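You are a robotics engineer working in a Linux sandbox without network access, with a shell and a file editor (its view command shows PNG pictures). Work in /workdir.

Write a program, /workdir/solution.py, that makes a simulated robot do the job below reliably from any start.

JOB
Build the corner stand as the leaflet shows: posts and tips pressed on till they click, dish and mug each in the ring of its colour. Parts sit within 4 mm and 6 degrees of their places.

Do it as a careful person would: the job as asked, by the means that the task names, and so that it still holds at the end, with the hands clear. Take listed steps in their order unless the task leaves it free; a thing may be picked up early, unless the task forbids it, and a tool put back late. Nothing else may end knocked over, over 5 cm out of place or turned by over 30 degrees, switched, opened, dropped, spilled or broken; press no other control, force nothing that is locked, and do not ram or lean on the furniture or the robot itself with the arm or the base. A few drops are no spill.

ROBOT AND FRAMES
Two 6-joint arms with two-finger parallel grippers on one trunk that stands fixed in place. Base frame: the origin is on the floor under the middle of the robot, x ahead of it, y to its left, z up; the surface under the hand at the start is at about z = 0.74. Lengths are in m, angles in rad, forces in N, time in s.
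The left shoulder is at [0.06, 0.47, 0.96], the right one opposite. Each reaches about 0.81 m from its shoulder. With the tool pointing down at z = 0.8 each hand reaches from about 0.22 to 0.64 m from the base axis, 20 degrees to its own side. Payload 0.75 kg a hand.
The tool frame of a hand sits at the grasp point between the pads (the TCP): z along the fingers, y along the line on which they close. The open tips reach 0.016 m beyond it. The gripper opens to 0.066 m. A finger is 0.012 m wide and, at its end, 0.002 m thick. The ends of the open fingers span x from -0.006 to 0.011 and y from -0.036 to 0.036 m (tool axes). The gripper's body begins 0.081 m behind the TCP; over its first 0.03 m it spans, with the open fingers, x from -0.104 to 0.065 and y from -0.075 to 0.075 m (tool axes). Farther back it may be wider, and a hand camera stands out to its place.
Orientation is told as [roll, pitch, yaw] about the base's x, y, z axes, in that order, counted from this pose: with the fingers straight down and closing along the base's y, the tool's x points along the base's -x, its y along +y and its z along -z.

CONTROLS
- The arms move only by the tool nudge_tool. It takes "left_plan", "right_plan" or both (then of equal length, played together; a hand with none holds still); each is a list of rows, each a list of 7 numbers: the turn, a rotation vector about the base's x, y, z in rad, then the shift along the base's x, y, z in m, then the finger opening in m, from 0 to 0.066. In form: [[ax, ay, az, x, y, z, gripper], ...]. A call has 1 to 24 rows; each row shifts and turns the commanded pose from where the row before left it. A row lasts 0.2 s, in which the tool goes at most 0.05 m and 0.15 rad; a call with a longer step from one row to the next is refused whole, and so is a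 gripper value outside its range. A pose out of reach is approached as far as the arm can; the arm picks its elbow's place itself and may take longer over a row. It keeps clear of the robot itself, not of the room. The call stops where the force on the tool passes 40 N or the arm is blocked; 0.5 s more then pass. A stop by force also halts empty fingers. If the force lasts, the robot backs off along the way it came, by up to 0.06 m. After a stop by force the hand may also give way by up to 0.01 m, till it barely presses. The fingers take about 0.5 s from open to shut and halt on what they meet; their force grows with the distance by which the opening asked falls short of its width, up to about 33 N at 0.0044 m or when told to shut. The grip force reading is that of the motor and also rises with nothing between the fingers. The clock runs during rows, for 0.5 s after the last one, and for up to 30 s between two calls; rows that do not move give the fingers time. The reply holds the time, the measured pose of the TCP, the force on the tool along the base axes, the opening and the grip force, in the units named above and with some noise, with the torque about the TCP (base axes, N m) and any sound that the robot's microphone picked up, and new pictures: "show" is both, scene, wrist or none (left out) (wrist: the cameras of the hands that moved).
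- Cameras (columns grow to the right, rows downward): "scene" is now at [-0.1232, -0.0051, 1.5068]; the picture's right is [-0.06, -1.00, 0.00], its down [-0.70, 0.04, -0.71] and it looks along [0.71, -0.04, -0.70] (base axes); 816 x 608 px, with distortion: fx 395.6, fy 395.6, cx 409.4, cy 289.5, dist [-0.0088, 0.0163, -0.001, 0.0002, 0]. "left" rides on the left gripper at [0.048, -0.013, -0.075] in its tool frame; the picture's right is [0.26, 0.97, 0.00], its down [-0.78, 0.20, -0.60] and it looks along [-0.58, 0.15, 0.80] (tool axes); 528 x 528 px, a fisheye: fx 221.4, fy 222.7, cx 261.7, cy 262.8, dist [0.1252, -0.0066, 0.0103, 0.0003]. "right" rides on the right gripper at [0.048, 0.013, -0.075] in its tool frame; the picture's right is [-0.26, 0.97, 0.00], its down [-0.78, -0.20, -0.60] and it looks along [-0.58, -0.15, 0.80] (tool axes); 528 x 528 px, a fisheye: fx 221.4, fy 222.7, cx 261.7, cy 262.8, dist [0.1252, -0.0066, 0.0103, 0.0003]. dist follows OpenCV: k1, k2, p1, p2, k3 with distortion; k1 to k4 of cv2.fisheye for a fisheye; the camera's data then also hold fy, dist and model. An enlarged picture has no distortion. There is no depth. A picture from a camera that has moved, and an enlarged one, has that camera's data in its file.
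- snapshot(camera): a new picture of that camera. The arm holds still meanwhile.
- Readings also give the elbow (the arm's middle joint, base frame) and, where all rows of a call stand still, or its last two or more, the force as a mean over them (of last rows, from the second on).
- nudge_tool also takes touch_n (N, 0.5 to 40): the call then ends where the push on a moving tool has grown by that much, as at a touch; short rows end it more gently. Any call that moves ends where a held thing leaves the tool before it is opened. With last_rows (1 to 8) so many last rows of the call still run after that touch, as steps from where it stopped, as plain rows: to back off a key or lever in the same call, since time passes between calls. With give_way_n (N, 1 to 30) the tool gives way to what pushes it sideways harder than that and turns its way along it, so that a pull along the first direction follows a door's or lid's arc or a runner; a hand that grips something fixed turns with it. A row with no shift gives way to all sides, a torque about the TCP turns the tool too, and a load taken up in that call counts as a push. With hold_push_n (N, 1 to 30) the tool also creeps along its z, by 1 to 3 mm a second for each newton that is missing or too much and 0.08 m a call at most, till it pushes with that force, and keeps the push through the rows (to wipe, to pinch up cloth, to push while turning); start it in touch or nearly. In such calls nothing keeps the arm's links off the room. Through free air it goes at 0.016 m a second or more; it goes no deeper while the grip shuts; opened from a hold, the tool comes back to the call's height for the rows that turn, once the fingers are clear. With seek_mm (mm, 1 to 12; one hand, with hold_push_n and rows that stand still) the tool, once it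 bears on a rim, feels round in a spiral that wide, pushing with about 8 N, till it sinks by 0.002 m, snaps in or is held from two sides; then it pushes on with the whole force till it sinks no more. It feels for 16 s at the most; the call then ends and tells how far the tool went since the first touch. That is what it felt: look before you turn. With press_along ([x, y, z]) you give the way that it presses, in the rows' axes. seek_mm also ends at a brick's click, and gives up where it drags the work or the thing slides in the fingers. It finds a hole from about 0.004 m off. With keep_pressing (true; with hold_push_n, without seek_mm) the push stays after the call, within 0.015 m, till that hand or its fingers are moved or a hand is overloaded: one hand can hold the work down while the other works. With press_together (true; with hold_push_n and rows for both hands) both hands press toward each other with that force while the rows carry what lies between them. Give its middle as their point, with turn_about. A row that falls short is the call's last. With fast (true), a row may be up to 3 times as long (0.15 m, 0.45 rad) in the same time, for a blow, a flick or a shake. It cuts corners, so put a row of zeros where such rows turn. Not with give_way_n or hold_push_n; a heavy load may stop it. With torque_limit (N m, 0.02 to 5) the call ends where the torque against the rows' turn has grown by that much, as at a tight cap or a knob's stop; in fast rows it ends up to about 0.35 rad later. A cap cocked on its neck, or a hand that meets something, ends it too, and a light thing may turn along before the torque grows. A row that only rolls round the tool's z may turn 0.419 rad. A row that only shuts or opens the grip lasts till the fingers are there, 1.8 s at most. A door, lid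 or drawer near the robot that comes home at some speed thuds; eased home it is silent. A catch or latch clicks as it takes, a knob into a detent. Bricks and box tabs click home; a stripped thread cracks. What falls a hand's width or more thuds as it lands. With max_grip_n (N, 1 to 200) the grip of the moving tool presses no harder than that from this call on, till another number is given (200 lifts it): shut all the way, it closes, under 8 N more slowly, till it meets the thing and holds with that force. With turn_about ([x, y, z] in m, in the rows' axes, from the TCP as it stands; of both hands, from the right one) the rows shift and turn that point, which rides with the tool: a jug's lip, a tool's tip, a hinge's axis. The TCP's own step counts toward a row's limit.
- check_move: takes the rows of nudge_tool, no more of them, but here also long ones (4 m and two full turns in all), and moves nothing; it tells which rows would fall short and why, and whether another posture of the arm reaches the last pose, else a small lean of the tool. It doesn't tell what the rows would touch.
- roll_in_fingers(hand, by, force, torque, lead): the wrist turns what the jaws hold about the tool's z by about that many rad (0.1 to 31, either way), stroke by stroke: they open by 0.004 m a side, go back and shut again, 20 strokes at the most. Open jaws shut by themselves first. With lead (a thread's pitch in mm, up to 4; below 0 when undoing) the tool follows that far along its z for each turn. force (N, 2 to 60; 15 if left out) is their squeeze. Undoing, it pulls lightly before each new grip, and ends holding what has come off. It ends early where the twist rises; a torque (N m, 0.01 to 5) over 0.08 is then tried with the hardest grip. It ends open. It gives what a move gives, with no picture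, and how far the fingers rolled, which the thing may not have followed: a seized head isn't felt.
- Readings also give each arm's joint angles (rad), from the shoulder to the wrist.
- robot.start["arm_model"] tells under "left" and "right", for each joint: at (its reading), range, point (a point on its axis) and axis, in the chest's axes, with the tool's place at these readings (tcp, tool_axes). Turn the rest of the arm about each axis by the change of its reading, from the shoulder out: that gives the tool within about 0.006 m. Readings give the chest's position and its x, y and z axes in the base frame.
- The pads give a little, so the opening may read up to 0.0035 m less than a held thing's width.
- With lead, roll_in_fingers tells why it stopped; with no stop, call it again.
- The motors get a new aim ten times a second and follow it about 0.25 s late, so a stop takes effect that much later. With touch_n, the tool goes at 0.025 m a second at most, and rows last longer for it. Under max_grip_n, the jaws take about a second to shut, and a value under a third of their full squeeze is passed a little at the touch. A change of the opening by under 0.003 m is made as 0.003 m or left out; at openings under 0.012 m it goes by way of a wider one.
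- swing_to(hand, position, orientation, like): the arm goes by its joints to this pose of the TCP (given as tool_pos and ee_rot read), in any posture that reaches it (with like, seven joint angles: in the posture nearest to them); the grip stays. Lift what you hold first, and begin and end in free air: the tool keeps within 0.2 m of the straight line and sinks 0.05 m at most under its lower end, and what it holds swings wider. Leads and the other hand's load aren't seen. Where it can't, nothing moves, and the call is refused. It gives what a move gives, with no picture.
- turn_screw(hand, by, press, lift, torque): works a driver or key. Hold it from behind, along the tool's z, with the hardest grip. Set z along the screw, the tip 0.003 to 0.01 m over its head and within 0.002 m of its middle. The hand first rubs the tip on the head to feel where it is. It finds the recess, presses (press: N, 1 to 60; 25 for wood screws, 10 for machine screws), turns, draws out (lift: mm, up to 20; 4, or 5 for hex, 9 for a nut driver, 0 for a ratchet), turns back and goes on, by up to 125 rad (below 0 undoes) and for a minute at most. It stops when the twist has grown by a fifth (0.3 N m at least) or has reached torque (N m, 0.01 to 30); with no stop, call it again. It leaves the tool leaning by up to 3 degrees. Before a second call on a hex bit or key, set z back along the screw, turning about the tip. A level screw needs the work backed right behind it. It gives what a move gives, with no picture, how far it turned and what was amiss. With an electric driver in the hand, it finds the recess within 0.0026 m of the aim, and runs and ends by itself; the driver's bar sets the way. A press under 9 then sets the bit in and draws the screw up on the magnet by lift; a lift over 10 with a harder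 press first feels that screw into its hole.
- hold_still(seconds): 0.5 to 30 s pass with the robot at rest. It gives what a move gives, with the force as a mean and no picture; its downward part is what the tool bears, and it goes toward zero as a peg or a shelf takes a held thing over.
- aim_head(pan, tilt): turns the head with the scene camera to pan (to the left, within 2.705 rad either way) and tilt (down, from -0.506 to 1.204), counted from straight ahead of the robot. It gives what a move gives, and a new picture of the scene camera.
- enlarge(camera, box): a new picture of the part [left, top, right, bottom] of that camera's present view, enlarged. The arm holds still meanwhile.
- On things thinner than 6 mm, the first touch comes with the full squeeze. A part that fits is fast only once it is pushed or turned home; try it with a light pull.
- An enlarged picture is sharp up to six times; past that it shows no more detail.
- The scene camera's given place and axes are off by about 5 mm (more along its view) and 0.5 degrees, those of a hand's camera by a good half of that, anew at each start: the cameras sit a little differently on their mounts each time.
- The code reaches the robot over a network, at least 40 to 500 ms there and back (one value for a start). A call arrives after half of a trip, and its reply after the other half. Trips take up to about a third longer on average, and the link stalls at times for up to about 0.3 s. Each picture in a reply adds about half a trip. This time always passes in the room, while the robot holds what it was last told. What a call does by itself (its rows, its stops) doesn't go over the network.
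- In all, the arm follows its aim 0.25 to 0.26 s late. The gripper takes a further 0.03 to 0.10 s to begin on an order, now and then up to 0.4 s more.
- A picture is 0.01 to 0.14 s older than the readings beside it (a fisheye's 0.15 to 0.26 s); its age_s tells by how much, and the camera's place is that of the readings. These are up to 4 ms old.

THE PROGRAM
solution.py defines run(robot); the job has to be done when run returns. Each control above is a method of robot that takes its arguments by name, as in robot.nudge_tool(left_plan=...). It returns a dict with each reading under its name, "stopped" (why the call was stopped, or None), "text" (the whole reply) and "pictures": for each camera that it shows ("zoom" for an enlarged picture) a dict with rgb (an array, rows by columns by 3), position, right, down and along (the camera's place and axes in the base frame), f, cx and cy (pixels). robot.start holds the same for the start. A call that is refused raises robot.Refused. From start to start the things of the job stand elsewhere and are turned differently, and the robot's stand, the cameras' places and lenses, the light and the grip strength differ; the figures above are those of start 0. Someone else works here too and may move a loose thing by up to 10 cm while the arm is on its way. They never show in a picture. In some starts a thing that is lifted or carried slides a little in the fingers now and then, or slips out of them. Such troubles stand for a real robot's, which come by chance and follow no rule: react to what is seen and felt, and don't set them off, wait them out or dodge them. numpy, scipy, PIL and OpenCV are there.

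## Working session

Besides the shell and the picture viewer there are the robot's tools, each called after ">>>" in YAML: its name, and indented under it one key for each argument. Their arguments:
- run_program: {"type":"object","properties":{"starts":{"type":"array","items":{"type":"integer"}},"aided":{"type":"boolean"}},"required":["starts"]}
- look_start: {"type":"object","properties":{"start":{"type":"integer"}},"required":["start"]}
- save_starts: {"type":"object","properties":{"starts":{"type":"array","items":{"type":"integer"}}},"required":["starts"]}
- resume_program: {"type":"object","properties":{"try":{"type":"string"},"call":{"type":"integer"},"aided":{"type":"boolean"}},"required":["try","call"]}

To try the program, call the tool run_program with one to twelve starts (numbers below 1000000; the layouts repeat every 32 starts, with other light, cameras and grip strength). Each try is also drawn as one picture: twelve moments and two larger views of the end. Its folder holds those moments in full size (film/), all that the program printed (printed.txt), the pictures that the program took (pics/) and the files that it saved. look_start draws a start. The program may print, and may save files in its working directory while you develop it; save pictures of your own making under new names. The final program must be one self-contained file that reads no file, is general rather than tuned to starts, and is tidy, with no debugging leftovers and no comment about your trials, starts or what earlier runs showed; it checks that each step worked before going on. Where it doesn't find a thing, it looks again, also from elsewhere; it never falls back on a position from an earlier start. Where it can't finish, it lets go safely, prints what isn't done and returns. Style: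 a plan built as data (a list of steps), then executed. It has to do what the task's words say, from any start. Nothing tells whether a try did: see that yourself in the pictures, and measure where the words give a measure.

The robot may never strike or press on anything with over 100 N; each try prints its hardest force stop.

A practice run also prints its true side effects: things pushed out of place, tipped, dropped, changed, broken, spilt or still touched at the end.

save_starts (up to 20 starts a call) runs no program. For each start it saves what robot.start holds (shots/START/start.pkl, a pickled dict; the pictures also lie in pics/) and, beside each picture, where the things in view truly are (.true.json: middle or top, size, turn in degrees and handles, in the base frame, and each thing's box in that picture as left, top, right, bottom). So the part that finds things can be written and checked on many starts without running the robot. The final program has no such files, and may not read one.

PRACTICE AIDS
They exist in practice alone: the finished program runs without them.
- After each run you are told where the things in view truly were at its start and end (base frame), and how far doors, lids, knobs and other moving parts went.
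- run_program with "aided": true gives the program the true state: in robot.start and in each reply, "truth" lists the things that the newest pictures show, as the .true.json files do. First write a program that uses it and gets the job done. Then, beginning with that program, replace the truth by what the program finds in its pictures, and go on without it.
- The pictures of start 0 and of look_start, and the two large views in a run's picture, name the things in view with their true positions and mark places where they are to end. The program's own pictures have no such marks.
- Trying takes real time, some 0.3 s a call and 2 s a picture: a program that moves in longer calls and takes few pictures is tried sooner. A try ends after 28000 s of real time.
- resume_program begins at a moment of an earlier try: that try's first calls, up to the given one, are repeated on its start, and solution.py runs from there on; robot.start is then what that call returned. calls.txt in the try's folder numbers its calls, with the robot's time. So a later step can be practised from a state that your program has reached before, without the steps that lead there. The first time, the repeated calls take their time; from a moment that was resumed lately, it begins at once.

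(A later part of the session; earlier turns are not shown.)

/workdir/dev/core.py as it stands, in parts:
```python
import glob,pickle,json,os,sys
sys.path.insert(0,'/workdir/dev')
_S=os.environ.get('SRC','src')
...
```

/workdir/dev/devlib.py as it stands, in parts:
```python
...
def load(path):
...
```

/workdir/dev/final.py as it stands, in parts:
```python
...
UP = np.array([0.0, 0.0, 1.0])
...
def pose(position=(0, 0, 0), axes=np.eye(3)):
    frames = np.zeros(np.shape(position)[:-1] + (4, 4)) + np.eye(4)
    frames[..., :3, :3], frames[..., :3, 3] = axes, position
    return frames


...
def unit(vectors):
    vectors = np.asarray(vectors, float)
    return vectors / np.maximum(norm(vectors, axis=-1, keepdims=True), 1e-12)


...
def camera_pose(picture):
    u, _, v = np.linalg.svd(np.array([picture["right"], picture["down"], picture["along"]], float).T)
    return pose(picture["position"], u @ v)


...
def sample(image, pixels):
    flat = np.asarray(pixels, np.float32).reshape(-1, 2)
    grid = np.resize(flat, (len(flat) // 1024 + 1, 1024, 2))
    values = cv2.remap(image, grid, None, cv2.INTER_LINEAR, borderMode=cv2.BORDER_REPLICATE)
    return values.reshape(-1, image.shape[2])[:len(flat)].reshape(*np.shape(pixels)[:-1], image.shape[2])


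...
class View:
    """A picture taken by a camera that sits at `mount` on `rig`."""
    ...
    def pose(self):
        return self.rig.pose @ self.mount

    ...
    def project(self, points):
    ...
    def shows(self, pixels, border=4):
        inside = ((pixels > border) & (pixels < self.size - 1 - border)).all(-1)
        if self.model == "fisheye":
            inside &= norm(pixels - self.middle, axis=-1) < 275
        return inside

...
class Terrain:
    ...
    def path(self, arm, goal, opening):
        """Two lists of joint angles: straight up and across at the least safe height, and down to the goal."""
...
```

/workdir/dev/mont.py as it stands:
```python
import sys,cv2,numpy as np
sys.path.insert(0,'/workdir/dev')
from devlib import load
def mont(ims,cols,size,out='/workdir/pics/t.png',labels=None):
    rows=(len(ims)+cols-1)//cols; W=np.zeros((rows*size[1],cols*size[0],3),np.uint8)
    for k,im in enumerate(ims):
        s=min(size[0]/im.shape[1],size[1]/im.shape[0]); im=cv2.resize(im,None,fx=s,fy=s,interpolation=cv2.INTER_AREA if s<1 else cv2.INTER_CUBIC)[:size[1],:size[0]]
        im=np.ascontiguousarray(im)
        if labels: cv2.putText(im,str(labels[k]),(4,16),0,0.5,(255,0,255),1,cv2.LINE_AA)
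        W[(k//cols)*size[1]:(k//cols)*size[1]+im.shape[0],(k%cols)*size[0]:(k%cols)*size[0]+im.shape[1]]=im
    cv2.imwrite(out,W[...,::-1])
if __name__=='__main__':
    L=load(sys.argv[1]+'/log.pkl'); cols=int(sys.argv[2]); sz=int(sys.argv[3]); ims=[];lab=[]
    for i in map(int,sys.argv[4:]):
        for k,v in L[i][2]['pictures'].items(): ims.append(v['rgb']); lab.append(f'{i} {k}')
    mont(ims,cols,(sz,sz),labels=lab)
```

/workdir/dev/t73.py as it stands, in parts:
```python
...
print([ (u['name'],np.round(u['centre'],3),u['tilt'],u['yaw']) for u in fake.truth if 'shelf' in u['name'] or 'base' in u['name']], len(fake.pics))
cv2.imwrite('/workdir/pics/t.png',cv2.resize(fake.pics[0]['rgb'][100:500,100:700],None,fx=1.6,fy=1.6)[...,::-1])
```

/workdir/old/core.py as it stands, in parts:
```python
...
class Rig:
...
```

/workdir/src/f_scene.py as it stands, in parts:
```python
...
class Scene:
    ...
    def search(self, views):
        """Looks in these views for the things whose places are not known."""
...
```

View /workdir/runs/049_start5005/film.png

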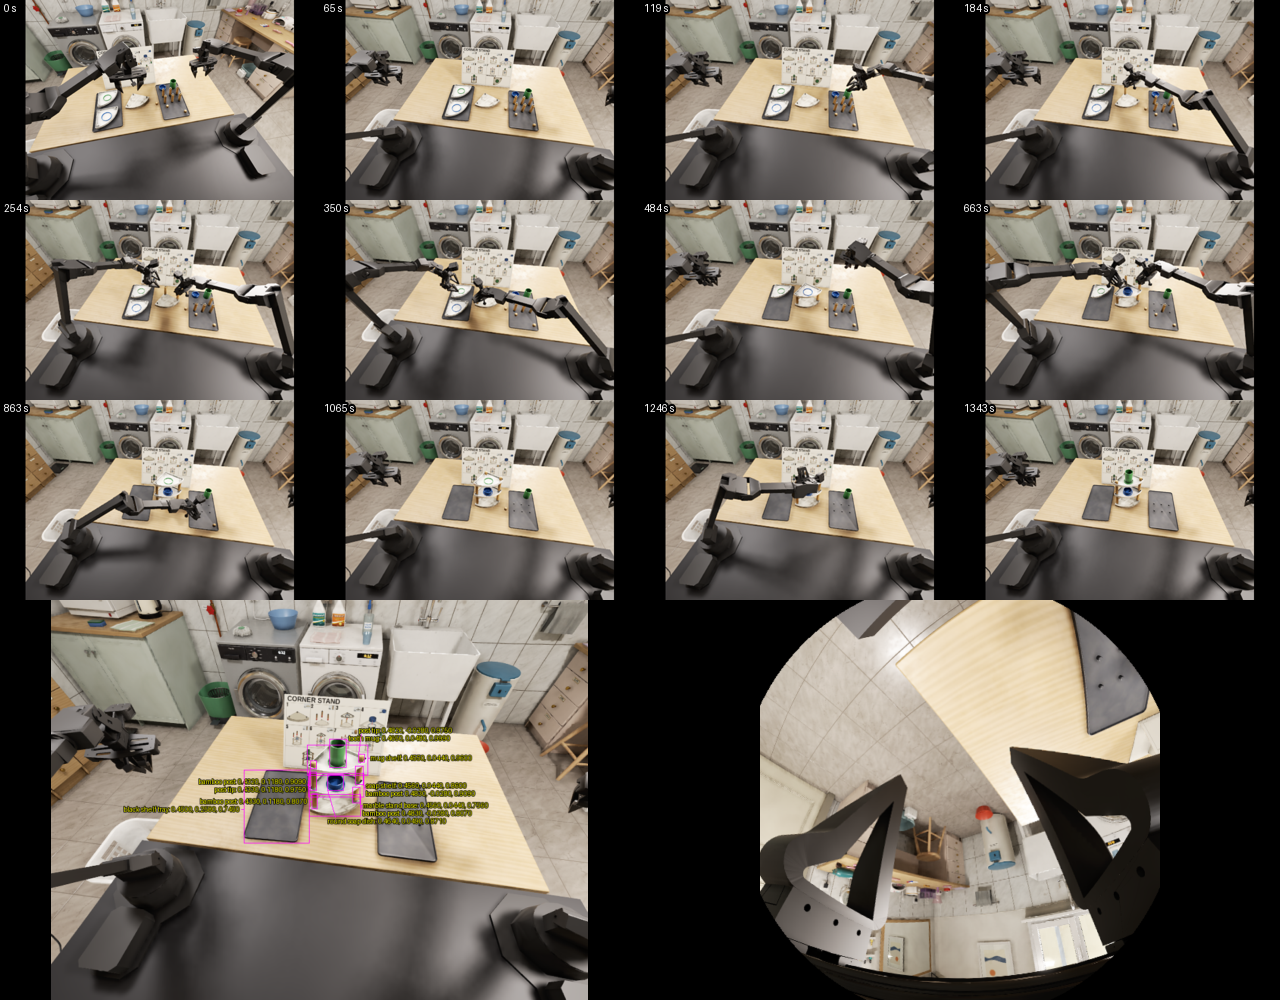

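```bash
cd /workdir; tail -n 12 runs/049_start5005/calls.txt | cut -c1-200; grep -c snap runs/049_start5005/calls.txt; cat runs/049_start5005/pics/886_zoom.json | head -c 600; echo; cat > dev/t74.py <<'EOF'
"""for unaided runs: the stand from the head's last pictures, before the mug and at the end"""
import sys,glob,json,re; sys.path.insert(0,'/workdir/dev')
from core import *
def V(f):
    p=json.load(open(f[:-3]+'json')); p=p.get('camera',p) if isinstance(p.get('camera'),dict) else p
    p['rgb']=cv2.imread(f); return View(p,Rig(camera_pose(p)))
rows=[]
for a in sys.argv[1:]:
    run,x,y=a.split(','); c=np.array([float(x),float(y),.9])
    fs=sorted(glob.glob(f'/workdir/runs/{run}/pics/*_zoom.png'),key=lambda f:int(re.findall(r'(\d+)_zoom',f)[0]))
    head=[(f,v) for f in fs[-4:] for v in [V(f)]]
    g=np.mgrid[-1:1:420j,-1:1:300j]; e=head[0][1].eye; d=unit(c-e); r=unit(np.cross(d,UP)); dn=np.cross(d,r)
    pts=c+g[0][...,None]*.19*dn+g[1][...,None]*.135*r; im=np.zeros((420,300,3),np.uint8)
    sc=sorted(glob.glob(f'/workdir/runs/{run}/pics/*_scene.png'),key=lambda f:int(re.findall(r'(\d+)_scene',f)[0]))[-1]
    for v in [V(sc)]+[v for f,v in head]:
        px=v.project(pts); ok=v.shows(px,1); im[ok]=sample(v.rgb,px)[ok]
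    cv2.putText(im,run[-4:],(5,20),0,.7,(0,0,255),2); rows.append(im)
rows+=[np.zeros_like(rows[0])]*(-len(rows)%4)
cv2.imwrite('/workdir/pics/t.png',np.vstack([np.hstack(rows[i:i+4]) for i in range(0,len(rows),4)]))
EOF
python3 dev/t74.py 049_start5000,.417,.054 049_start5001,.44,.098 049_start5002,.432,.065 049_start5003,.458,.042 049_start5004,.456,.087 049_start5005,.456,.044 049_start5006,.457,.048 049_start5007,.51,.015
```

```text
827 1332.7 s nudge_tool
828 1332.9 s snapshot
829 1333.2 s enlarge
830 1333.5 s enlarge
831 1333.8 s enlarge
832 1334.0 s enlarge
833 1338.0 s nudge_tool
834 1339.0 s nudge_tool
835 1339.9 s nudge_tool
836 1340.8 s nudge_tool
837 1341.7 s nudge_tool
838 1342.6 s nudge_tool
114
{"position": [-0.127, 0.0113, 1.5016], "right": [0.1402, -0.9901, 0.0], "down": [-0.7404, -0.1048, -0.664], "along": [0.6574, 0.0931, -0.7478], "f": 1208.5, "cx": 846.6, "cy": 308.6, "age_s": 0.046}
```

View /workdir/pics/t.png

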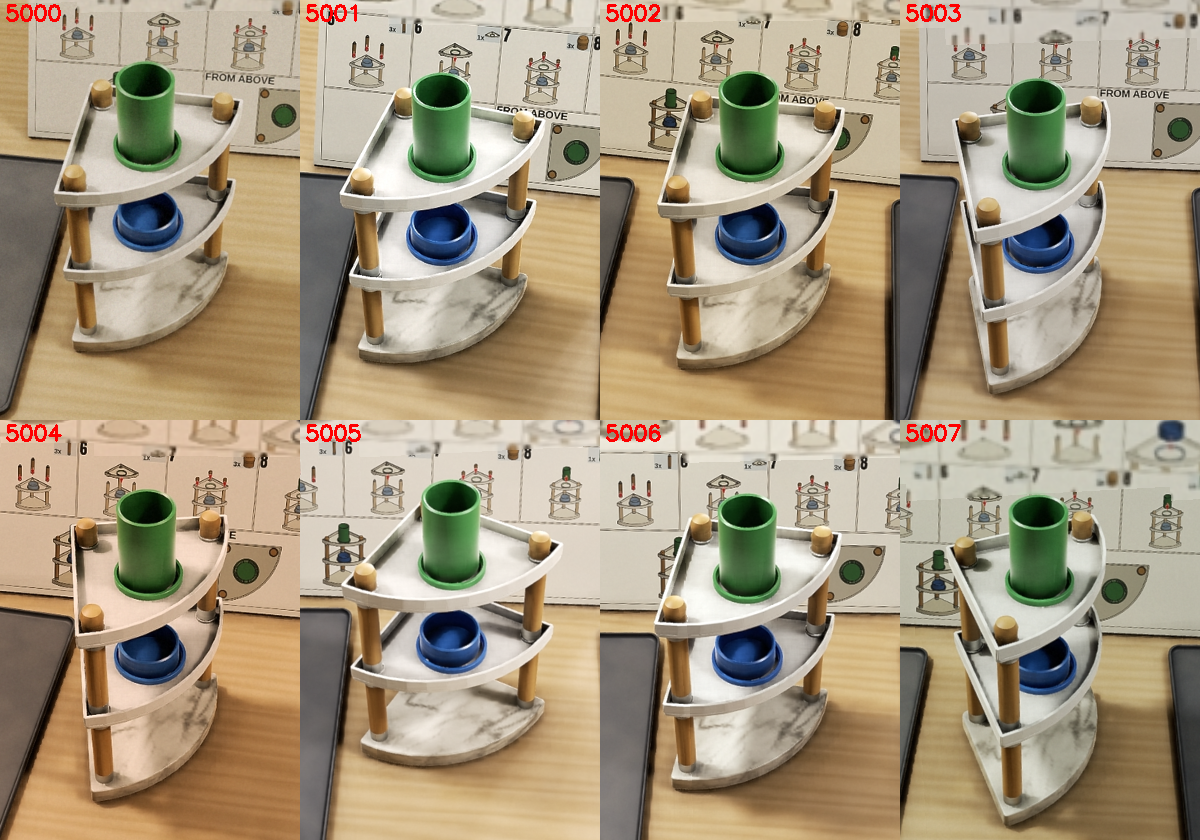

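```bash
cd /workdir; cat > dev/t75.py <<'EOF'
"""crops round a point from a run's last zooms that show it"""
import sys,glob,json,re; sys.path.insert(0,'/workdir/dev')
from core import *
run=sys.argv[1]; c=np.array(list(map(float,sys.argv[2:5]))); out=[]
for f in sorted(glob.glob(f'/workdir/runs/{run}/pics/*_zoom.png'),key=lambda f:-int(re.findall(r'(\d+)_zoom',f)[0])):
    p=json.load(open(f[:-3]+'json'))
    if p['position'][2]<1.4: continue
    p['rgb']=cv2.imread(f); v=View(p,Rig(camera_pose(p)))
    if not v.shows(v.project(c),20): continue
    g=np.mgrid[-1:1:240j,-1:1:240j]*.045; pts=c+g[0][...,None]*v.pose[:3,1]+g[1][...,None]*v.pose[:3,0]
    im=sample(v.rgb,v.project(pts)).copy(); cv2.putText(im,f.split('/')[-1][:3],(5,20),0,.6,(0,0,255),2); out.append(im)
    if len(out)==10: break
out=out[::-1]; out+=[0*out[0]]*(-len(out)%5)
cv2.imwrite('/workdir/pics/t.png',np.vstack([np.hstack(out[i:i+5]) for i in range(0,len(out),5)]))
EOF
python3 dev/t75.py 049_start5005 0.529 0.07 0.975
```

```text
(no output)
```

View /workdir/pics/t.png

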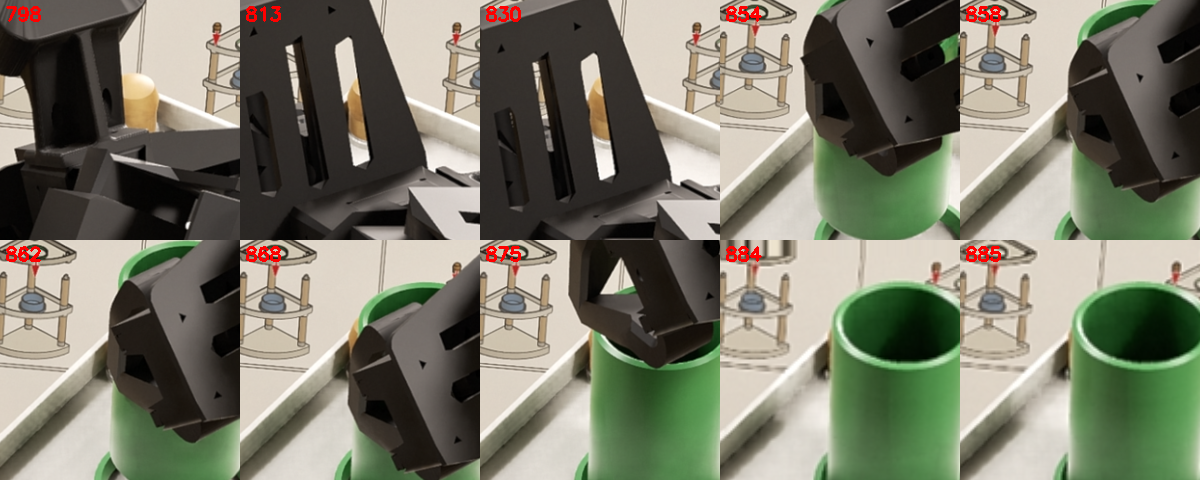

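```bash
cd /workdir; ls runs/049_start5005/pics/*.png | sed 's/.*\///' | sort -n | tail -32 | tr '\n' ' '; python3 - <<'EOF'
import glob,re,cv2,numpy as np
fs=sorted([f for f in glob.glob('/workdir/runs/049_start5005/pics/*.png') if re.search('_(left|right)',f)],key=lambda f:int(re.findall(r'pics/(\d+)',f)[0]))
sel=[fs[-1],fs[-5],fs[-6],fs[-9],fs[-10],fs[-11]]; print(sel)
ims=[cv2.imread(f)[::-1,::-1] for f in sel]
cv2.imwrite('/workdir/pics/t.png',np.vstack([np.hstack(ims[:3]),np.hstack(ims[3:])]))
EOF
```

```text
772_zoom.png 773_zoom.png 784_right.png 785_zoom.png 786_zoom.png 791_right.png 792_zoom.png 793_zoom.png 797_right.png 798_zoom.png 799_zoom.png 812_left.png 813_zoom.png 829_left.png 830_zoom.png 838_right.png 841_right.png 853_right.png 854_zoom.png 857_right.png 858_zoom.png 861_right.png 862_zoom.png 867_right.png 868_zoom.png 874_right.png 875_zoom.png 882_scene.png 883_zoom.png 884_zoom.png 885_zoom.png 886_zoom.png ['/workdir/runs/049_start5005/pics/874_right.png', '/workdir/runs/049_start5005/pics/853_right.png', '/workdir/runs/049_start5005/pics/841_right.png', '/workdir/runs/049_start5005/pics/812_left.png', '/workdir/runs/049_start5005/pics/797_right.png', '/workdir/runs/049_start5005/pics/791_right.png']
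```

View /workdir/pics/t.png

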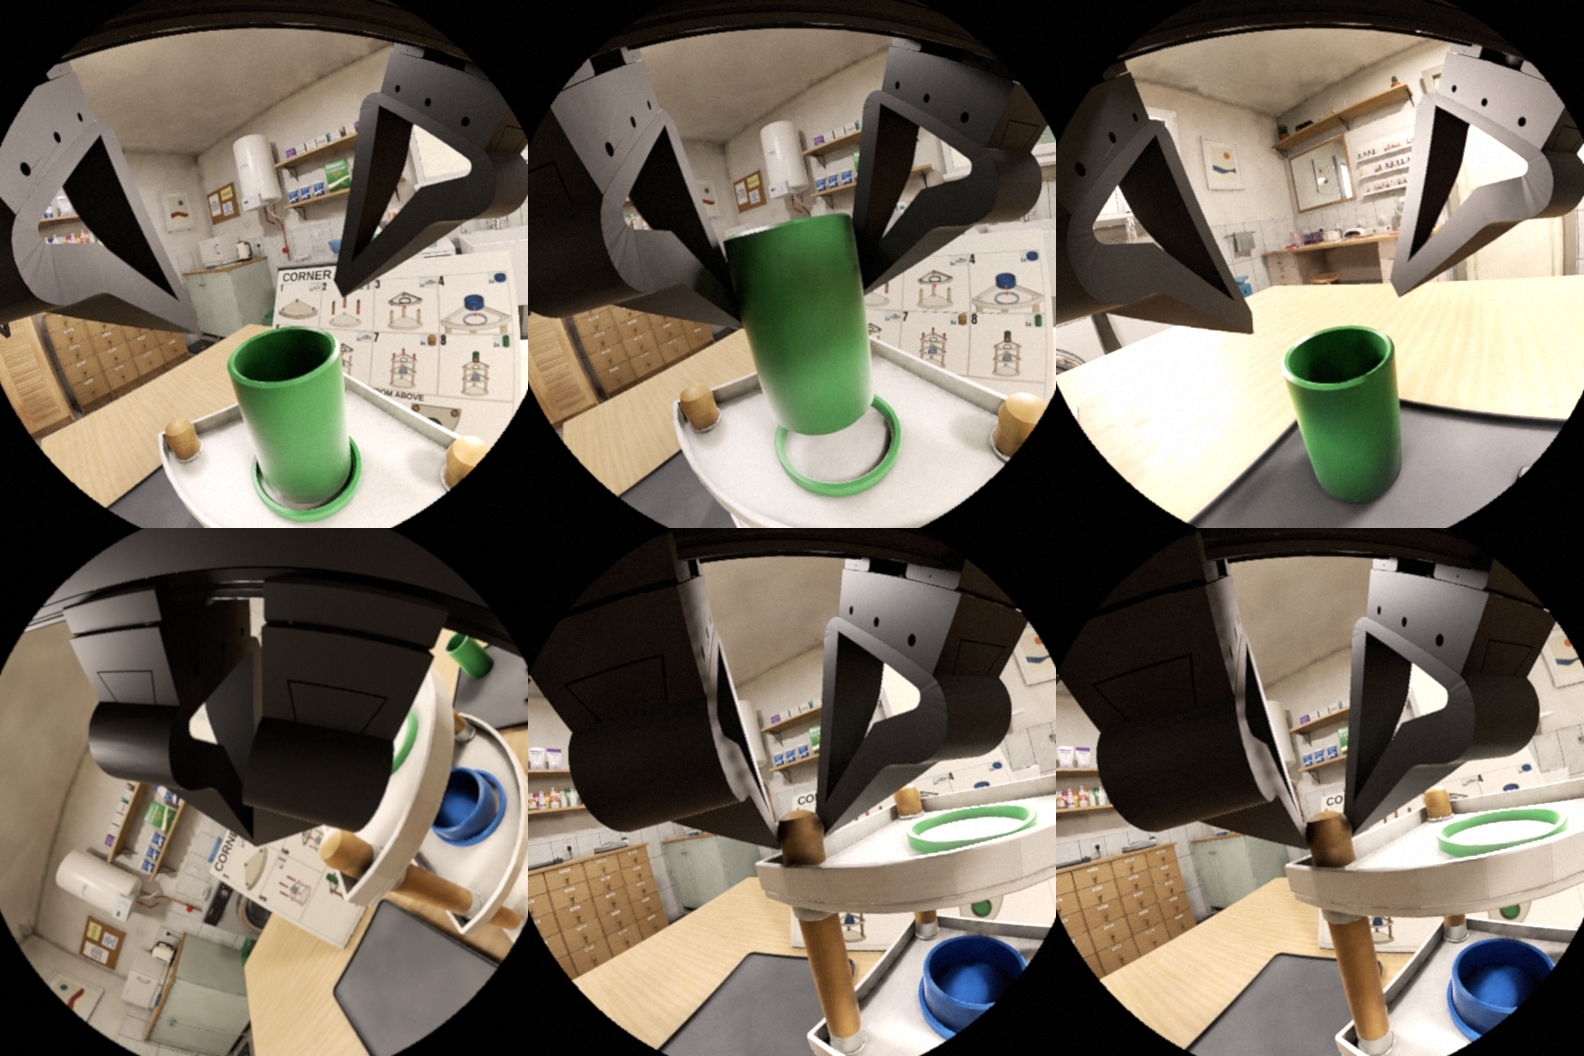

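>>> run_program:
  starts: [5008,5009,5010,5011]
  aided: false

```text
start 5008: the program ran to its end; ended at 1334 s after 908 calls; force stops 0; side effects: none; picture: runs/050_start5008/film.png
truly, at the start (base frame, m): marble stand base middle [0.501, 0.076, 0.756], turned -99.0 degrees; soap shelf middle [0.408, 0.317, 0.759], turned -91.0 degrees; mug shelf middle [0.578, 0.314, 0.758], turned -91.0 degrees; round soap dish middle [0.613, -0.117, 0.757], turned -90.0 degrees; tooth mug middle [0.731, -0.213, 0.777], turned 59.0 degrees; bamboo post middle [0.53, -0.105, 0.792], turned -90.0 degrees; bamboo post middle [0.53, -0.16, 0.792], turned -90.0 degrees; bamboo post middle [0.53, -0.215, 0.792], turned -90.0 degrees; bamboo post middle [0.465, -0.105, 0.792], turned -90.0 degrees; bamboo post middle [0.465, -0.16, 0.792], turned -90.0 degrees; bamboo post middle [0.465, -0.215, 0.792], turned -90.0 degrees; post tip middle [0.403, -0.081, 0.756], turned -37.0 degrees; post tip middle [0.58, -0.038, 0.751], turned 143.0 degrees; post tip middle [0.373, -0.155, 0.756], turned -62.0 degrees; black post tray middle [0.495, -0.16, 0.747], turned -90.0 degrees
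truly, at the end (base frame, m): marble stand base middle [0.501, 0.076, 0.756], turned -99.0 degrees; soap shelf middle [0.5, 0.077, 0.86], turned -99.0 degrees; mug shelf middle [0.501, 0.077, 0.96], turned -99.0 degrees; round soap dish middle [0.508, 0.08, 0.871], turned -110.0 degrees; tooth mug middle [0.508, 0.083, 0.999], turned 108.0 degrees; bamboo post middle [0.548, 0.015, 0.807], turned -25.0 degrees; bamboo post middle [0.457, 0.14, 0.807], turned -129.0 degrees; bamboo post middle [0.457, 0.14, 0.909], turned -143.0 degrees; bamboo post middle [0.547, 0.016, 0.909], turned 38.0 degrees; post tip middle [0.565, 0.123, 0.975], turned -14.0 degrees; post tip middle [0.548, 0.016, 0.975], turned 44.0 degrees; post tip middle [0.457, 0.14, 0.975], turned -11.0 degrees; black shelf tray middle [0.493, 0.316, 0.745], turned -91.0 degrees
Trouble: the left camera does not show the things near it where expected
Trouble: the left camera does not show the things near it where expected
The stand is built.

start 5009: the program ran to its end; ended at 1413 s after 916 calls; force stops 0; side effects: none; picture: runs/050_start5009/film.png
truly, at the start (base frame, m): marble stand base middle [0.487, 0.084, 0.756], turned -112.0 degrees; soap shelf middle [0.398, 0.297, 0.759], turned -85.0 degrees; mug shelf middle [0.567, 0.313, 0.758], turned -85.0 degrees; round soap dish middle [0.603, -0.119, 0.757], turned -88.0 degrees; tooth mug middle [0.605, -0.205, 0.782], turned -88.0 degrees; bamboo post middle [0.519, -0.11, 0.792], turned -88.0 degrees; bamboo post middle [0.521, -0.165, 0.792], turned -88.0 degrees; bamboo post middle [0.523, -0.22, 0.792], turned -88.0 degrees; bamboo post middle [0.454, -0.111, 0.792], turned -88.0 degrees; bamboo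 post middle [0.456, -0.166, 0.792], turned -88.0 degrees; bamboo post middle [0.458, -0.221, 0.792], turned -88.0 degrees; post tip middle [0.38, -0.035, 0.751], turned 93.0 degrees; post tip middle [0.332, -0.197, 0.756], turned -94.0 degrees; post tip middle [0.492, -0.041, 0.751], turned -40.0 degrees; black post tray middle [0.486, -0.166, 0.747], turned -88.0 degrees; black shelf tray middle [0.482, 0.305, 0.745], turned -85.0 degrees
truly, at the end (base frame, m): marble stand base middle [0.487, 0.084, 0.756], turned -112.0 degrees; soap shelf middle [0.488, 0.084, 0.86], turned -112.0 degrees; mug shelf middle [0.488, 0.085, 0.96], turned -112.0 degrees; round soap dish middle [0.495, 0.088, 0.871], turned -98.0 degrees; tooth mug middle [0.496, 0.089, 0.999], turned -4.0 degrees; bamboo post middle [0.52, 0.014, 0.807], turned -29.0 degrees; bamboo post middle [0.459, 0.156, 0.909], turned 13.0 degrees; bamboo post middle [0.459, 0.155, 0.807], turned -140.0 degrees; bamboo post middle [0.52, 0.014, 0.909], turned 177.0 degrees; post tip middle [0.459, 0.157, 0.975], turned 117.0 degrees; post tip middle [0.52, 0.015, 0.975], turned 136.0 degrees; black shelf tray middle [0.482, 0.305, 0.745], turned -85.0 degrees
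The stand is built.

start 5010: the program ran to its end; ended at 1573 s after 895 calls; force stops 0; side effects: none; picture: runs/050_start5010/film.png
truly, at the start (base frame, m): marble stand base middle [0.499, -0.002, 0.756], turned -89.0 degrees; soap shelf middle [0.415, 0.221, 0.759], turned -90.0 degrees; mug shelf middle [0.585, 0.219, 0.758], turned -90.0 degrees; round soap dish middle [0.613, -0.217, 0.757], turned -90.0 degrees; tooth mug middle [0.613, -0.323, 0.782], turned 22.0 degrees; bamboo post middle [0.53, -0.205, 0.792], turned -90.0 degrees; bamboo post middle [0.53, -0.26, 0.792], turned -90.0 degrees; bamboo post middle [0.53, -0.315, 0.792], turned -90.0 degrees; bamboo post middle [0.465, -0.205, 0.792], turned -90.0 degrees; bamboo post middle [0.465, -0.26, 0.792], turned -90.0 degrees; bamboo post middle [0.465, -0.315, 0.792], turned -90.0 degrees; post tip middle [0.499, -0.142, 0.751], turned -61.0 degrees; post tip middle [0.435, -0.14, 0.751], turned 169.0 degrees; post tip middle [0.428, -0.201, 0.756], turned 34.0 degrees; black post tray middle [0.495, -0.26, 0.747], turned -90.0 degrees; black shelf tray middle [0.5, 0.22, 0.745], turned -90.0 degrees
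truly, at the end (base frame, m): marble stand base middle [0.499, -0.003, 0.756], turned -89.0 degrees; soap shelf middle [0.5, -0.002, 0.86], turned -89.0 degrees; mug shelf middle [0.5, -0.002, 0.96], turned -89.0 degrees; round soap dish middle [0.506, 0.005, 0.871], turned -30.0 degrees; tooth mug middle [0.507, 0.005, 0.999], turned -4.0 degrees; bamboo post middle [0.556, -0.055, 0.807], turned -146.0 degrees; bamboo post middle [0.445, 0.053, 0.807], turned -150.0 degrees; bamboo post middle [0.446, 0.053, 0.909], turned -159.0 degrees; bamboo post middle [0.557, -0.054, 0.909], turned -179.0 degrees; bamboo post middle [0.555, 0.055, 0.909], turned -179.0 degrees; post tip middle [0.446, 0.053, 0.975], turned -122.0 degrees; post tip middle [0.555, 0.055, 0.975], turned 170.0 degrees; post tip middle [0.557, -0.054, 0.975], turned -24.0 degrees
The stand is built.

start 5011: the program ran to its end; ended at 1323 s after 816 calls; force stops 0; side effects: none; picture: runs/050_start5011/film.png
truly, at the start (base frame, m): marble stand base middle [0.46, 0.183, 0.756], turned -88.0 degrees; soap shelf middle [0.357, 0.404, 0.759], turned -89.0 degrees; mug shelf middle [0.527, 0.407, 0.758], turned -89.0 degrees; round soap dish middle [0.655, -0.138, 0.752], turned -99.0 degrees; tooth mug middle [0.553, -0.12, 0.782], turned -93.0 degrees; bamboo post middle [0.476, -0.018, 0.792], turned -93.0 degrees; bamboo post middle [0.473, -0.073, 0.792], turned -93.0 degrees; bamboo post middle [0.47, -0.128, 0.792], turned -93.0 degrees; bamboo post middle [0.411, -0.015, 0.792], turned -93.0 degrees; bamboo post middle [0.408, -0.07, 0.792], turned -93.0 degrees; bamboo post middle [0.405, -0.124, 0.792], turned -93.0 degrees; post tip middle [0.301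, -0.009, 0.756], turned -123.0 degrees; post tip middle [0.314, -0.14, 0.756], turned -154.0 degrees; post tip middle [0.292, -0.098, 0.756], turned 97.0 degrees; black post tray middle [0.438, -0.071, 0.747], turned -93.0 degrees; black shelf tray middle [0.442, 0.406, 0.745], turned -89.0 degrees
truly, at the end (base frame, m): marble stand base middle [0.46, 0.183, 0.756], turned -88.0 degrees; soap shelf middle [0.46, 0.183, 0.86], turned -88.0 degrees; mug shelf middle [0.46, 0.183, 0.96], turned -88.0 degrees; round soap dish middle [0.466, 0.188, 0.871], turned 13.0 degrees; tooth mug middle [0.467, 0.19, 0.999], turned -25.0 degrees; bamboo post middle [0.518, 0.132, 0.807], turned -86.0 degrees; bamboo post middle [0.405, 0.237, 0.909], turned 60.0 degrees; bamboo post middle [0.405, 0.237, 0.807], turned -121.0 degrees; bamboo post middle [0.518, 0.133, 0.909], turned -90.0 degrees; post tip middle [0.514, 0.241, 0.975], turned -89.0 degrees; post tip middle [0.405, 0.237, 0.975], turned 117.0 degrees; post tip middle [0.518, 0.132, 0.975], turned 147.0 degrees; black shelf tray middle [0.442, 0.406, 0.745], turned -89.0 degrees
The stand is built.
```

```bash
cd /workdir; cat > dev/t76.py <<'EOF'
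"""offsets of the parts from their places, from the reported end truth (mm; base x,y,yaw | shelves | dish, mug | posts and tips)"""
import numpy as np
D={5000:((417,54,-95),[(417,54,-95),(418,53,-95)],[(422,59),(425,60)],[(468,-4),(369,115),(478,105),(468,-4),(370,114),(478,104),(370,114),(478,104),(469,-5)]),
5001:((440,98,-98),[(440,98,-98),(440,97,-98)],[(446,104),(446,103)],[(489,38),(395,160),(395,161),(488,38),(488,37),(503,145),(395,160)]),
5002:((432,65,-92),[(431,66,-92),(432,66,-92)],[(439,73),(437,73)],[(486,10),(381,123),(486,11),(380,124),(381,124),(490,120),(486,11)]),
5003:((458,42,-75),[(457,42,-75),(456,42,-76)],[(462,49),(462,49)],[(498,110),(393,83),(392,83),(525,5),(497,110),(524,5),(497,110),(391,83)]),
5004:((456,87,-77),[(456,87,-77),(456,87,-77)],[(459,94),(461,95)],[(392,130),(523,48),(522,47),(392,130),(499,154),(392,130),(523,47)]),
5005:((456,44,-116),[(456,44,-116),(455,44,-116)],[(464,49),(465,48)],[(483,-28),(433,118),(483,-28),(432,118),(482,-28),(433,118)]),
5006:((457,48,-96),[(458,48,-96),(458,48,-96)],[(465,55),(465,53)],[(508,-10),(410,109),(508,-10),(410,109),(519,99),(410,109),(508,-10)]),
5007:((510,15,-68),[(511,15,-68),(511,16,-68)],[(513,24),(516,25)],[(541,87),(440,47),(441,48),(542,88),(583,-13),(542,89),(441,48)]),
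5008:((501,76,-99),[(500,77,-99),(501,77,-99)],[(508,80),(508,83)],[(548,15),(457,140),(457,140),(547,16),(565,123),(548,16),(457,140)]),
5009:((487,84,-112),[(488,84,-112),(488,85,-112)],[(495,88),(496,89)],[(520,14),(459,156),(459,155),(520,14),(459,157),(520,15)]),
5010:((499,-3,-89),[(500,-2,-89),(500,-2,-89)],[(506,5),(507,5)],[(556,-55),(445,53),(446,53),(557,-54),(555,55),(446,53),(555,55),(557,-54)]),
5011:((460,183,-88),[(460,183,-88),(460,183,-88)],[(466,188),(467,190)],[(518,132),(405,237),(405,237),(518,133),(514,241),(405,237),(518,132)])}
for s,(b,sh,cups,pegs) in D.items():
    a=np.radians(b[2]-90); R=np.array([[np.cos(a),-np.sin(a)],[np.sin(a),np.cos(a)]]); at=lambda p:b[:2]+(np.array(p)-70)@R.T
    P=at([(14,14),(14,123.5),(123.5,14)]); n=np.linalg.norm
    print(s,'shelves %.1f mm %d deg'%(max(n(np.subtract(x[:2],b[:2])) for x in sh),max(abs(x[2]-b[2]) for x in sh)),'| cups %.1f'%max(n(c-at((64,64))) for c in cups),'| posts, tips %.1f'%max(n(P-p,axis=1).min() for p in pegs))
EOF
python3 dev/t76.py; python3 dev/t75.py 050_start5009 0.560 0.115 0.975; cp pics/t.png pics/u.png; python3 dev/t74.py 050_start5008,.501,.076 050_start5009,.487,.084 050_start5010,.499,-.003 050_start5011,.46,.183; python3 - <<'EOF'
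import cv2,numpy as np
cv2.imwrite('/workdir/pics/t.png',np.vstack([cv2.imread('/workdir/pics/t.png'),cv2.imread('/workdir/pics/u.png')]))
EOF
ls runs/050_start5008/pics/*.png | sed 's/.*\///' | sort -n | head -70 | tr '\n' ' '; echo; ls runs/050_start5008/pics/*scene.png | sed 's/.*\///' | sort -n | tr '\n' ' '; cmp solution.py runs/050_start5011/solution.py && cmp solution.py runs/049_start5000/solution.py && echo same file
```

```text
5000 shelves 1.4 mm 0 deg | cups 1.6 | posts, tips 1.5
5001 shelves 1.0 mm 0 deg | cups 1.2 | posts, tips 1.3
5002 shelves 1.4 mm 0 deg | cups 2.5 | posts, tips 1.4
5003 shelves 2.0 mm 1 deg | cups 0.4 | posts, tips 1.9
5004 shelves 0.0 mm 0 deg | cups 1.5 | posts, tips 1.0
5005 shelves 1.0 mm 0 deg | cups 2.2 | posts, tips 1.1
5006 shelves 1.0 mm 0 deg | cups 2.2 | posts, tips 1.4
5007 shelves 1.4 mm 0 deg | cups 3.5 | posts, tips 1.9
5008 shelves 1.4 mm 0 deg | cups 2.0 | posts, tips 1.9
5009 shelves 1.4 mm 0 deg | cups 2.1 | posts, tips 1.9
5010 shelves 1.4 mm 0 deg | cups 2.8 | posts, tips 1.9
5011 shelves 0.0 mm 0 deg | cups 1.4 | posts, tips 1.5
000_left.png 000_right.png 000_scene.png 009_scene.png 010_left.png 011_right.png 012_scene.png 013_zoom.png 014_zoom.png 015_zoom.png 016_zoom.png 017_zoom.png 019_zoom.png 020_zoom.png 021_scene.png 022_zoom.png 023_zoom.png 024_zoom.png 025_zoom.png 030_left.png 035_left.png 044_right.png 049_right.png 059_left.png 063_left.png 076_left.png 077_zoom.png 080_left.png 081_zoom.png 093_left.png 096_left.png 111_right.png 113_left.png 114_zoom.png 115_zoom.png 118_left.png 119_zoom.png 120_zoom.png 123_left.png 124_zoom.png 125_zoom.png 135_left.png 136_zoom.png 137_zoom.png 159_right.png 163_right.png 174_left.png 176_right.png 177_zoom.png 178_zoom.png 181_right.png 182_zoom.png 183_zoom.png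 186_right.png 187_zoom.png 188_zoom.png 193_right.png 194_zoom.png 195_zoom.png 208_right.png 211_right.png 228_left.png 230_right.png 231_zoom.png 232_zoom.png 235_right.png 236_zoom.png 237_zoom.png 240_right.png 241_zoom.png 
000_scene.png 009_scene.png 012_scene.png 021_scene.png 558_scene.png 739_scene.png 950_scene.png same file
```

View /workdir/pics/t.png

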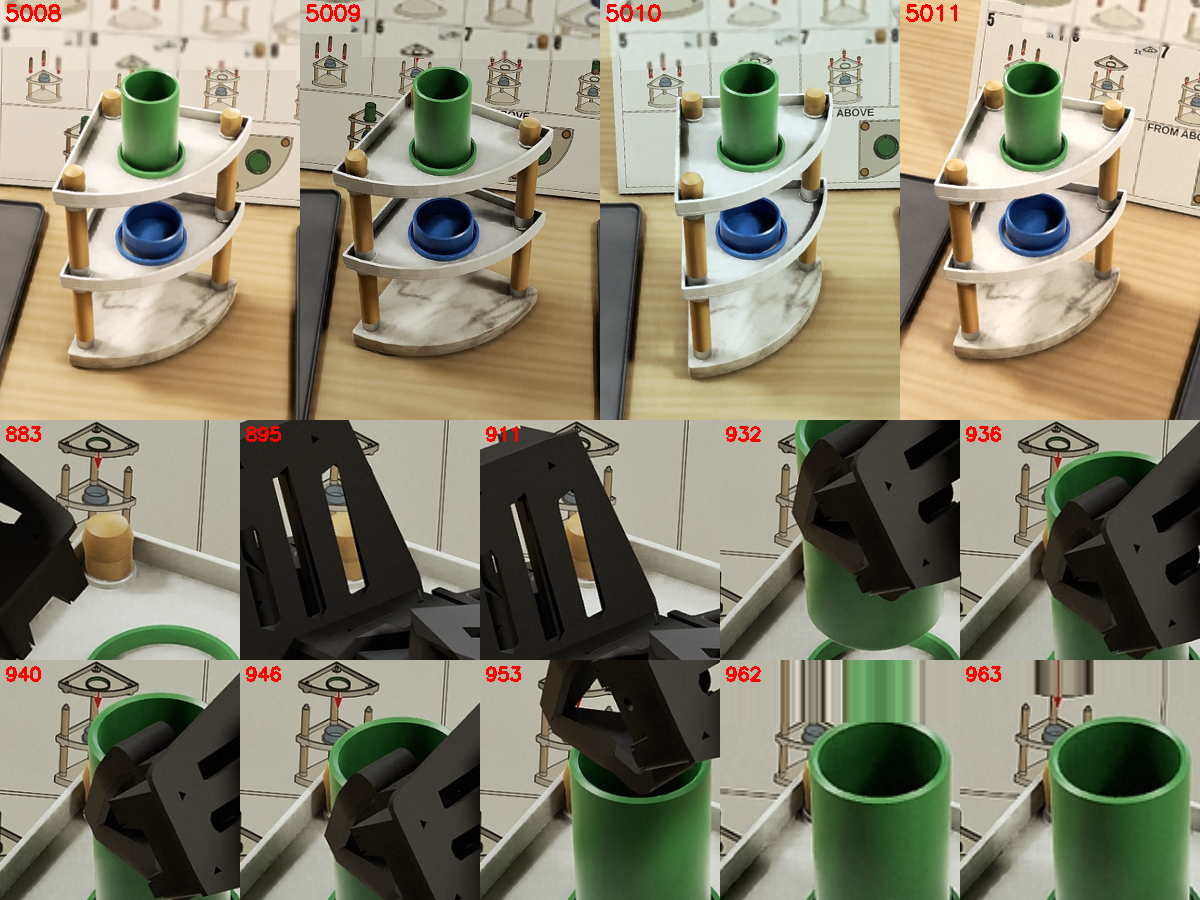

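```bash
cd /workdir; python3 - <<'EOF'
import glob,re,cv2,numpy as np
n=lambda f:int(re.findall(r'pics/(\d+)',f)[0])
fs=sorted(glob.glob('/workdir/runs/050_start5008/pics/*.png'),key=n); ims=[]
for c in (558,739):
    f=[f for f in fs if n(f)<c and 'left' in f][-1]; print(f,[g.split('/')[-1] for g in fs if c-25<n(g)<c+25])
    ims.append(np.hstack([cv2.resize(cv2.imread(f)[::-1,::-1],(440,440)),cv2.resize(cv2.imread(f'/workdir/runs/050_start5008/pics/{c}_scene.png')[100:450,170:640],(590,440))]))
cv2.imwrite('/workdir/pics/t.png',np.vstack(ims))
EOF
grep -n "#" solution.py | grep -v "^[0-9]*:# ---" | grep -i "start [0-9]\|run\b\|trial\|earlier run\|debug" ; grep -n "print(" solution.py; cmp solution.py dev/final.py && echo "solution.py is the tested file"
```

```text
/workdir/runs/050_start5008/pics/551_left.png ['548_left.png', '551_left.png', '558_scene.png', '559_zoom.png', '560_zoom.png', '561_zoom.png', '562_zoom.png', '566_left.png', '569_left.png', '579_left.png', '580_zoom.png']
/workdir/runs/050_start5008/pics/728_left.png ['716_right.png', '718_left.png', '719_zoom.png', '720_zoom.png', '723_left.png', '724_zoom.png', '725_zoom.png', '728_left.png', '729_zoom.png', '730_zoom.png', '739_scene.png', '740_zoom.png', '741_zoom.png', '742_zoom.png', '743_zoom.png', '751_right.png', '753_left.png', '754_zoom.png', '755_zoom.png', '758_left.png', '759_zoom.png', '760_zoom.png', '763_left.png']
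2152:            print(f"Trouble: {trouble}")
2171:        print("Not done: " + ", ".join(map(str, to_do)) if to_do else "The stand is built.")
solution.py is the tested file
```

View /workdir/pics/t.png

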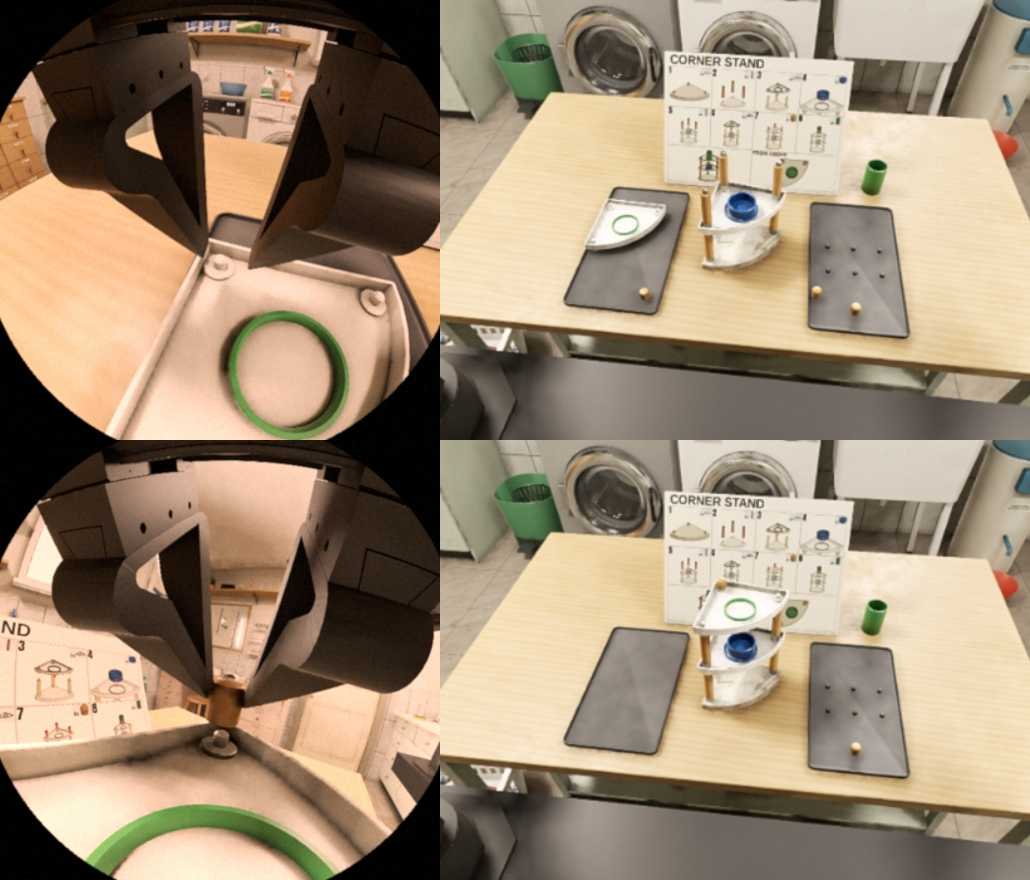

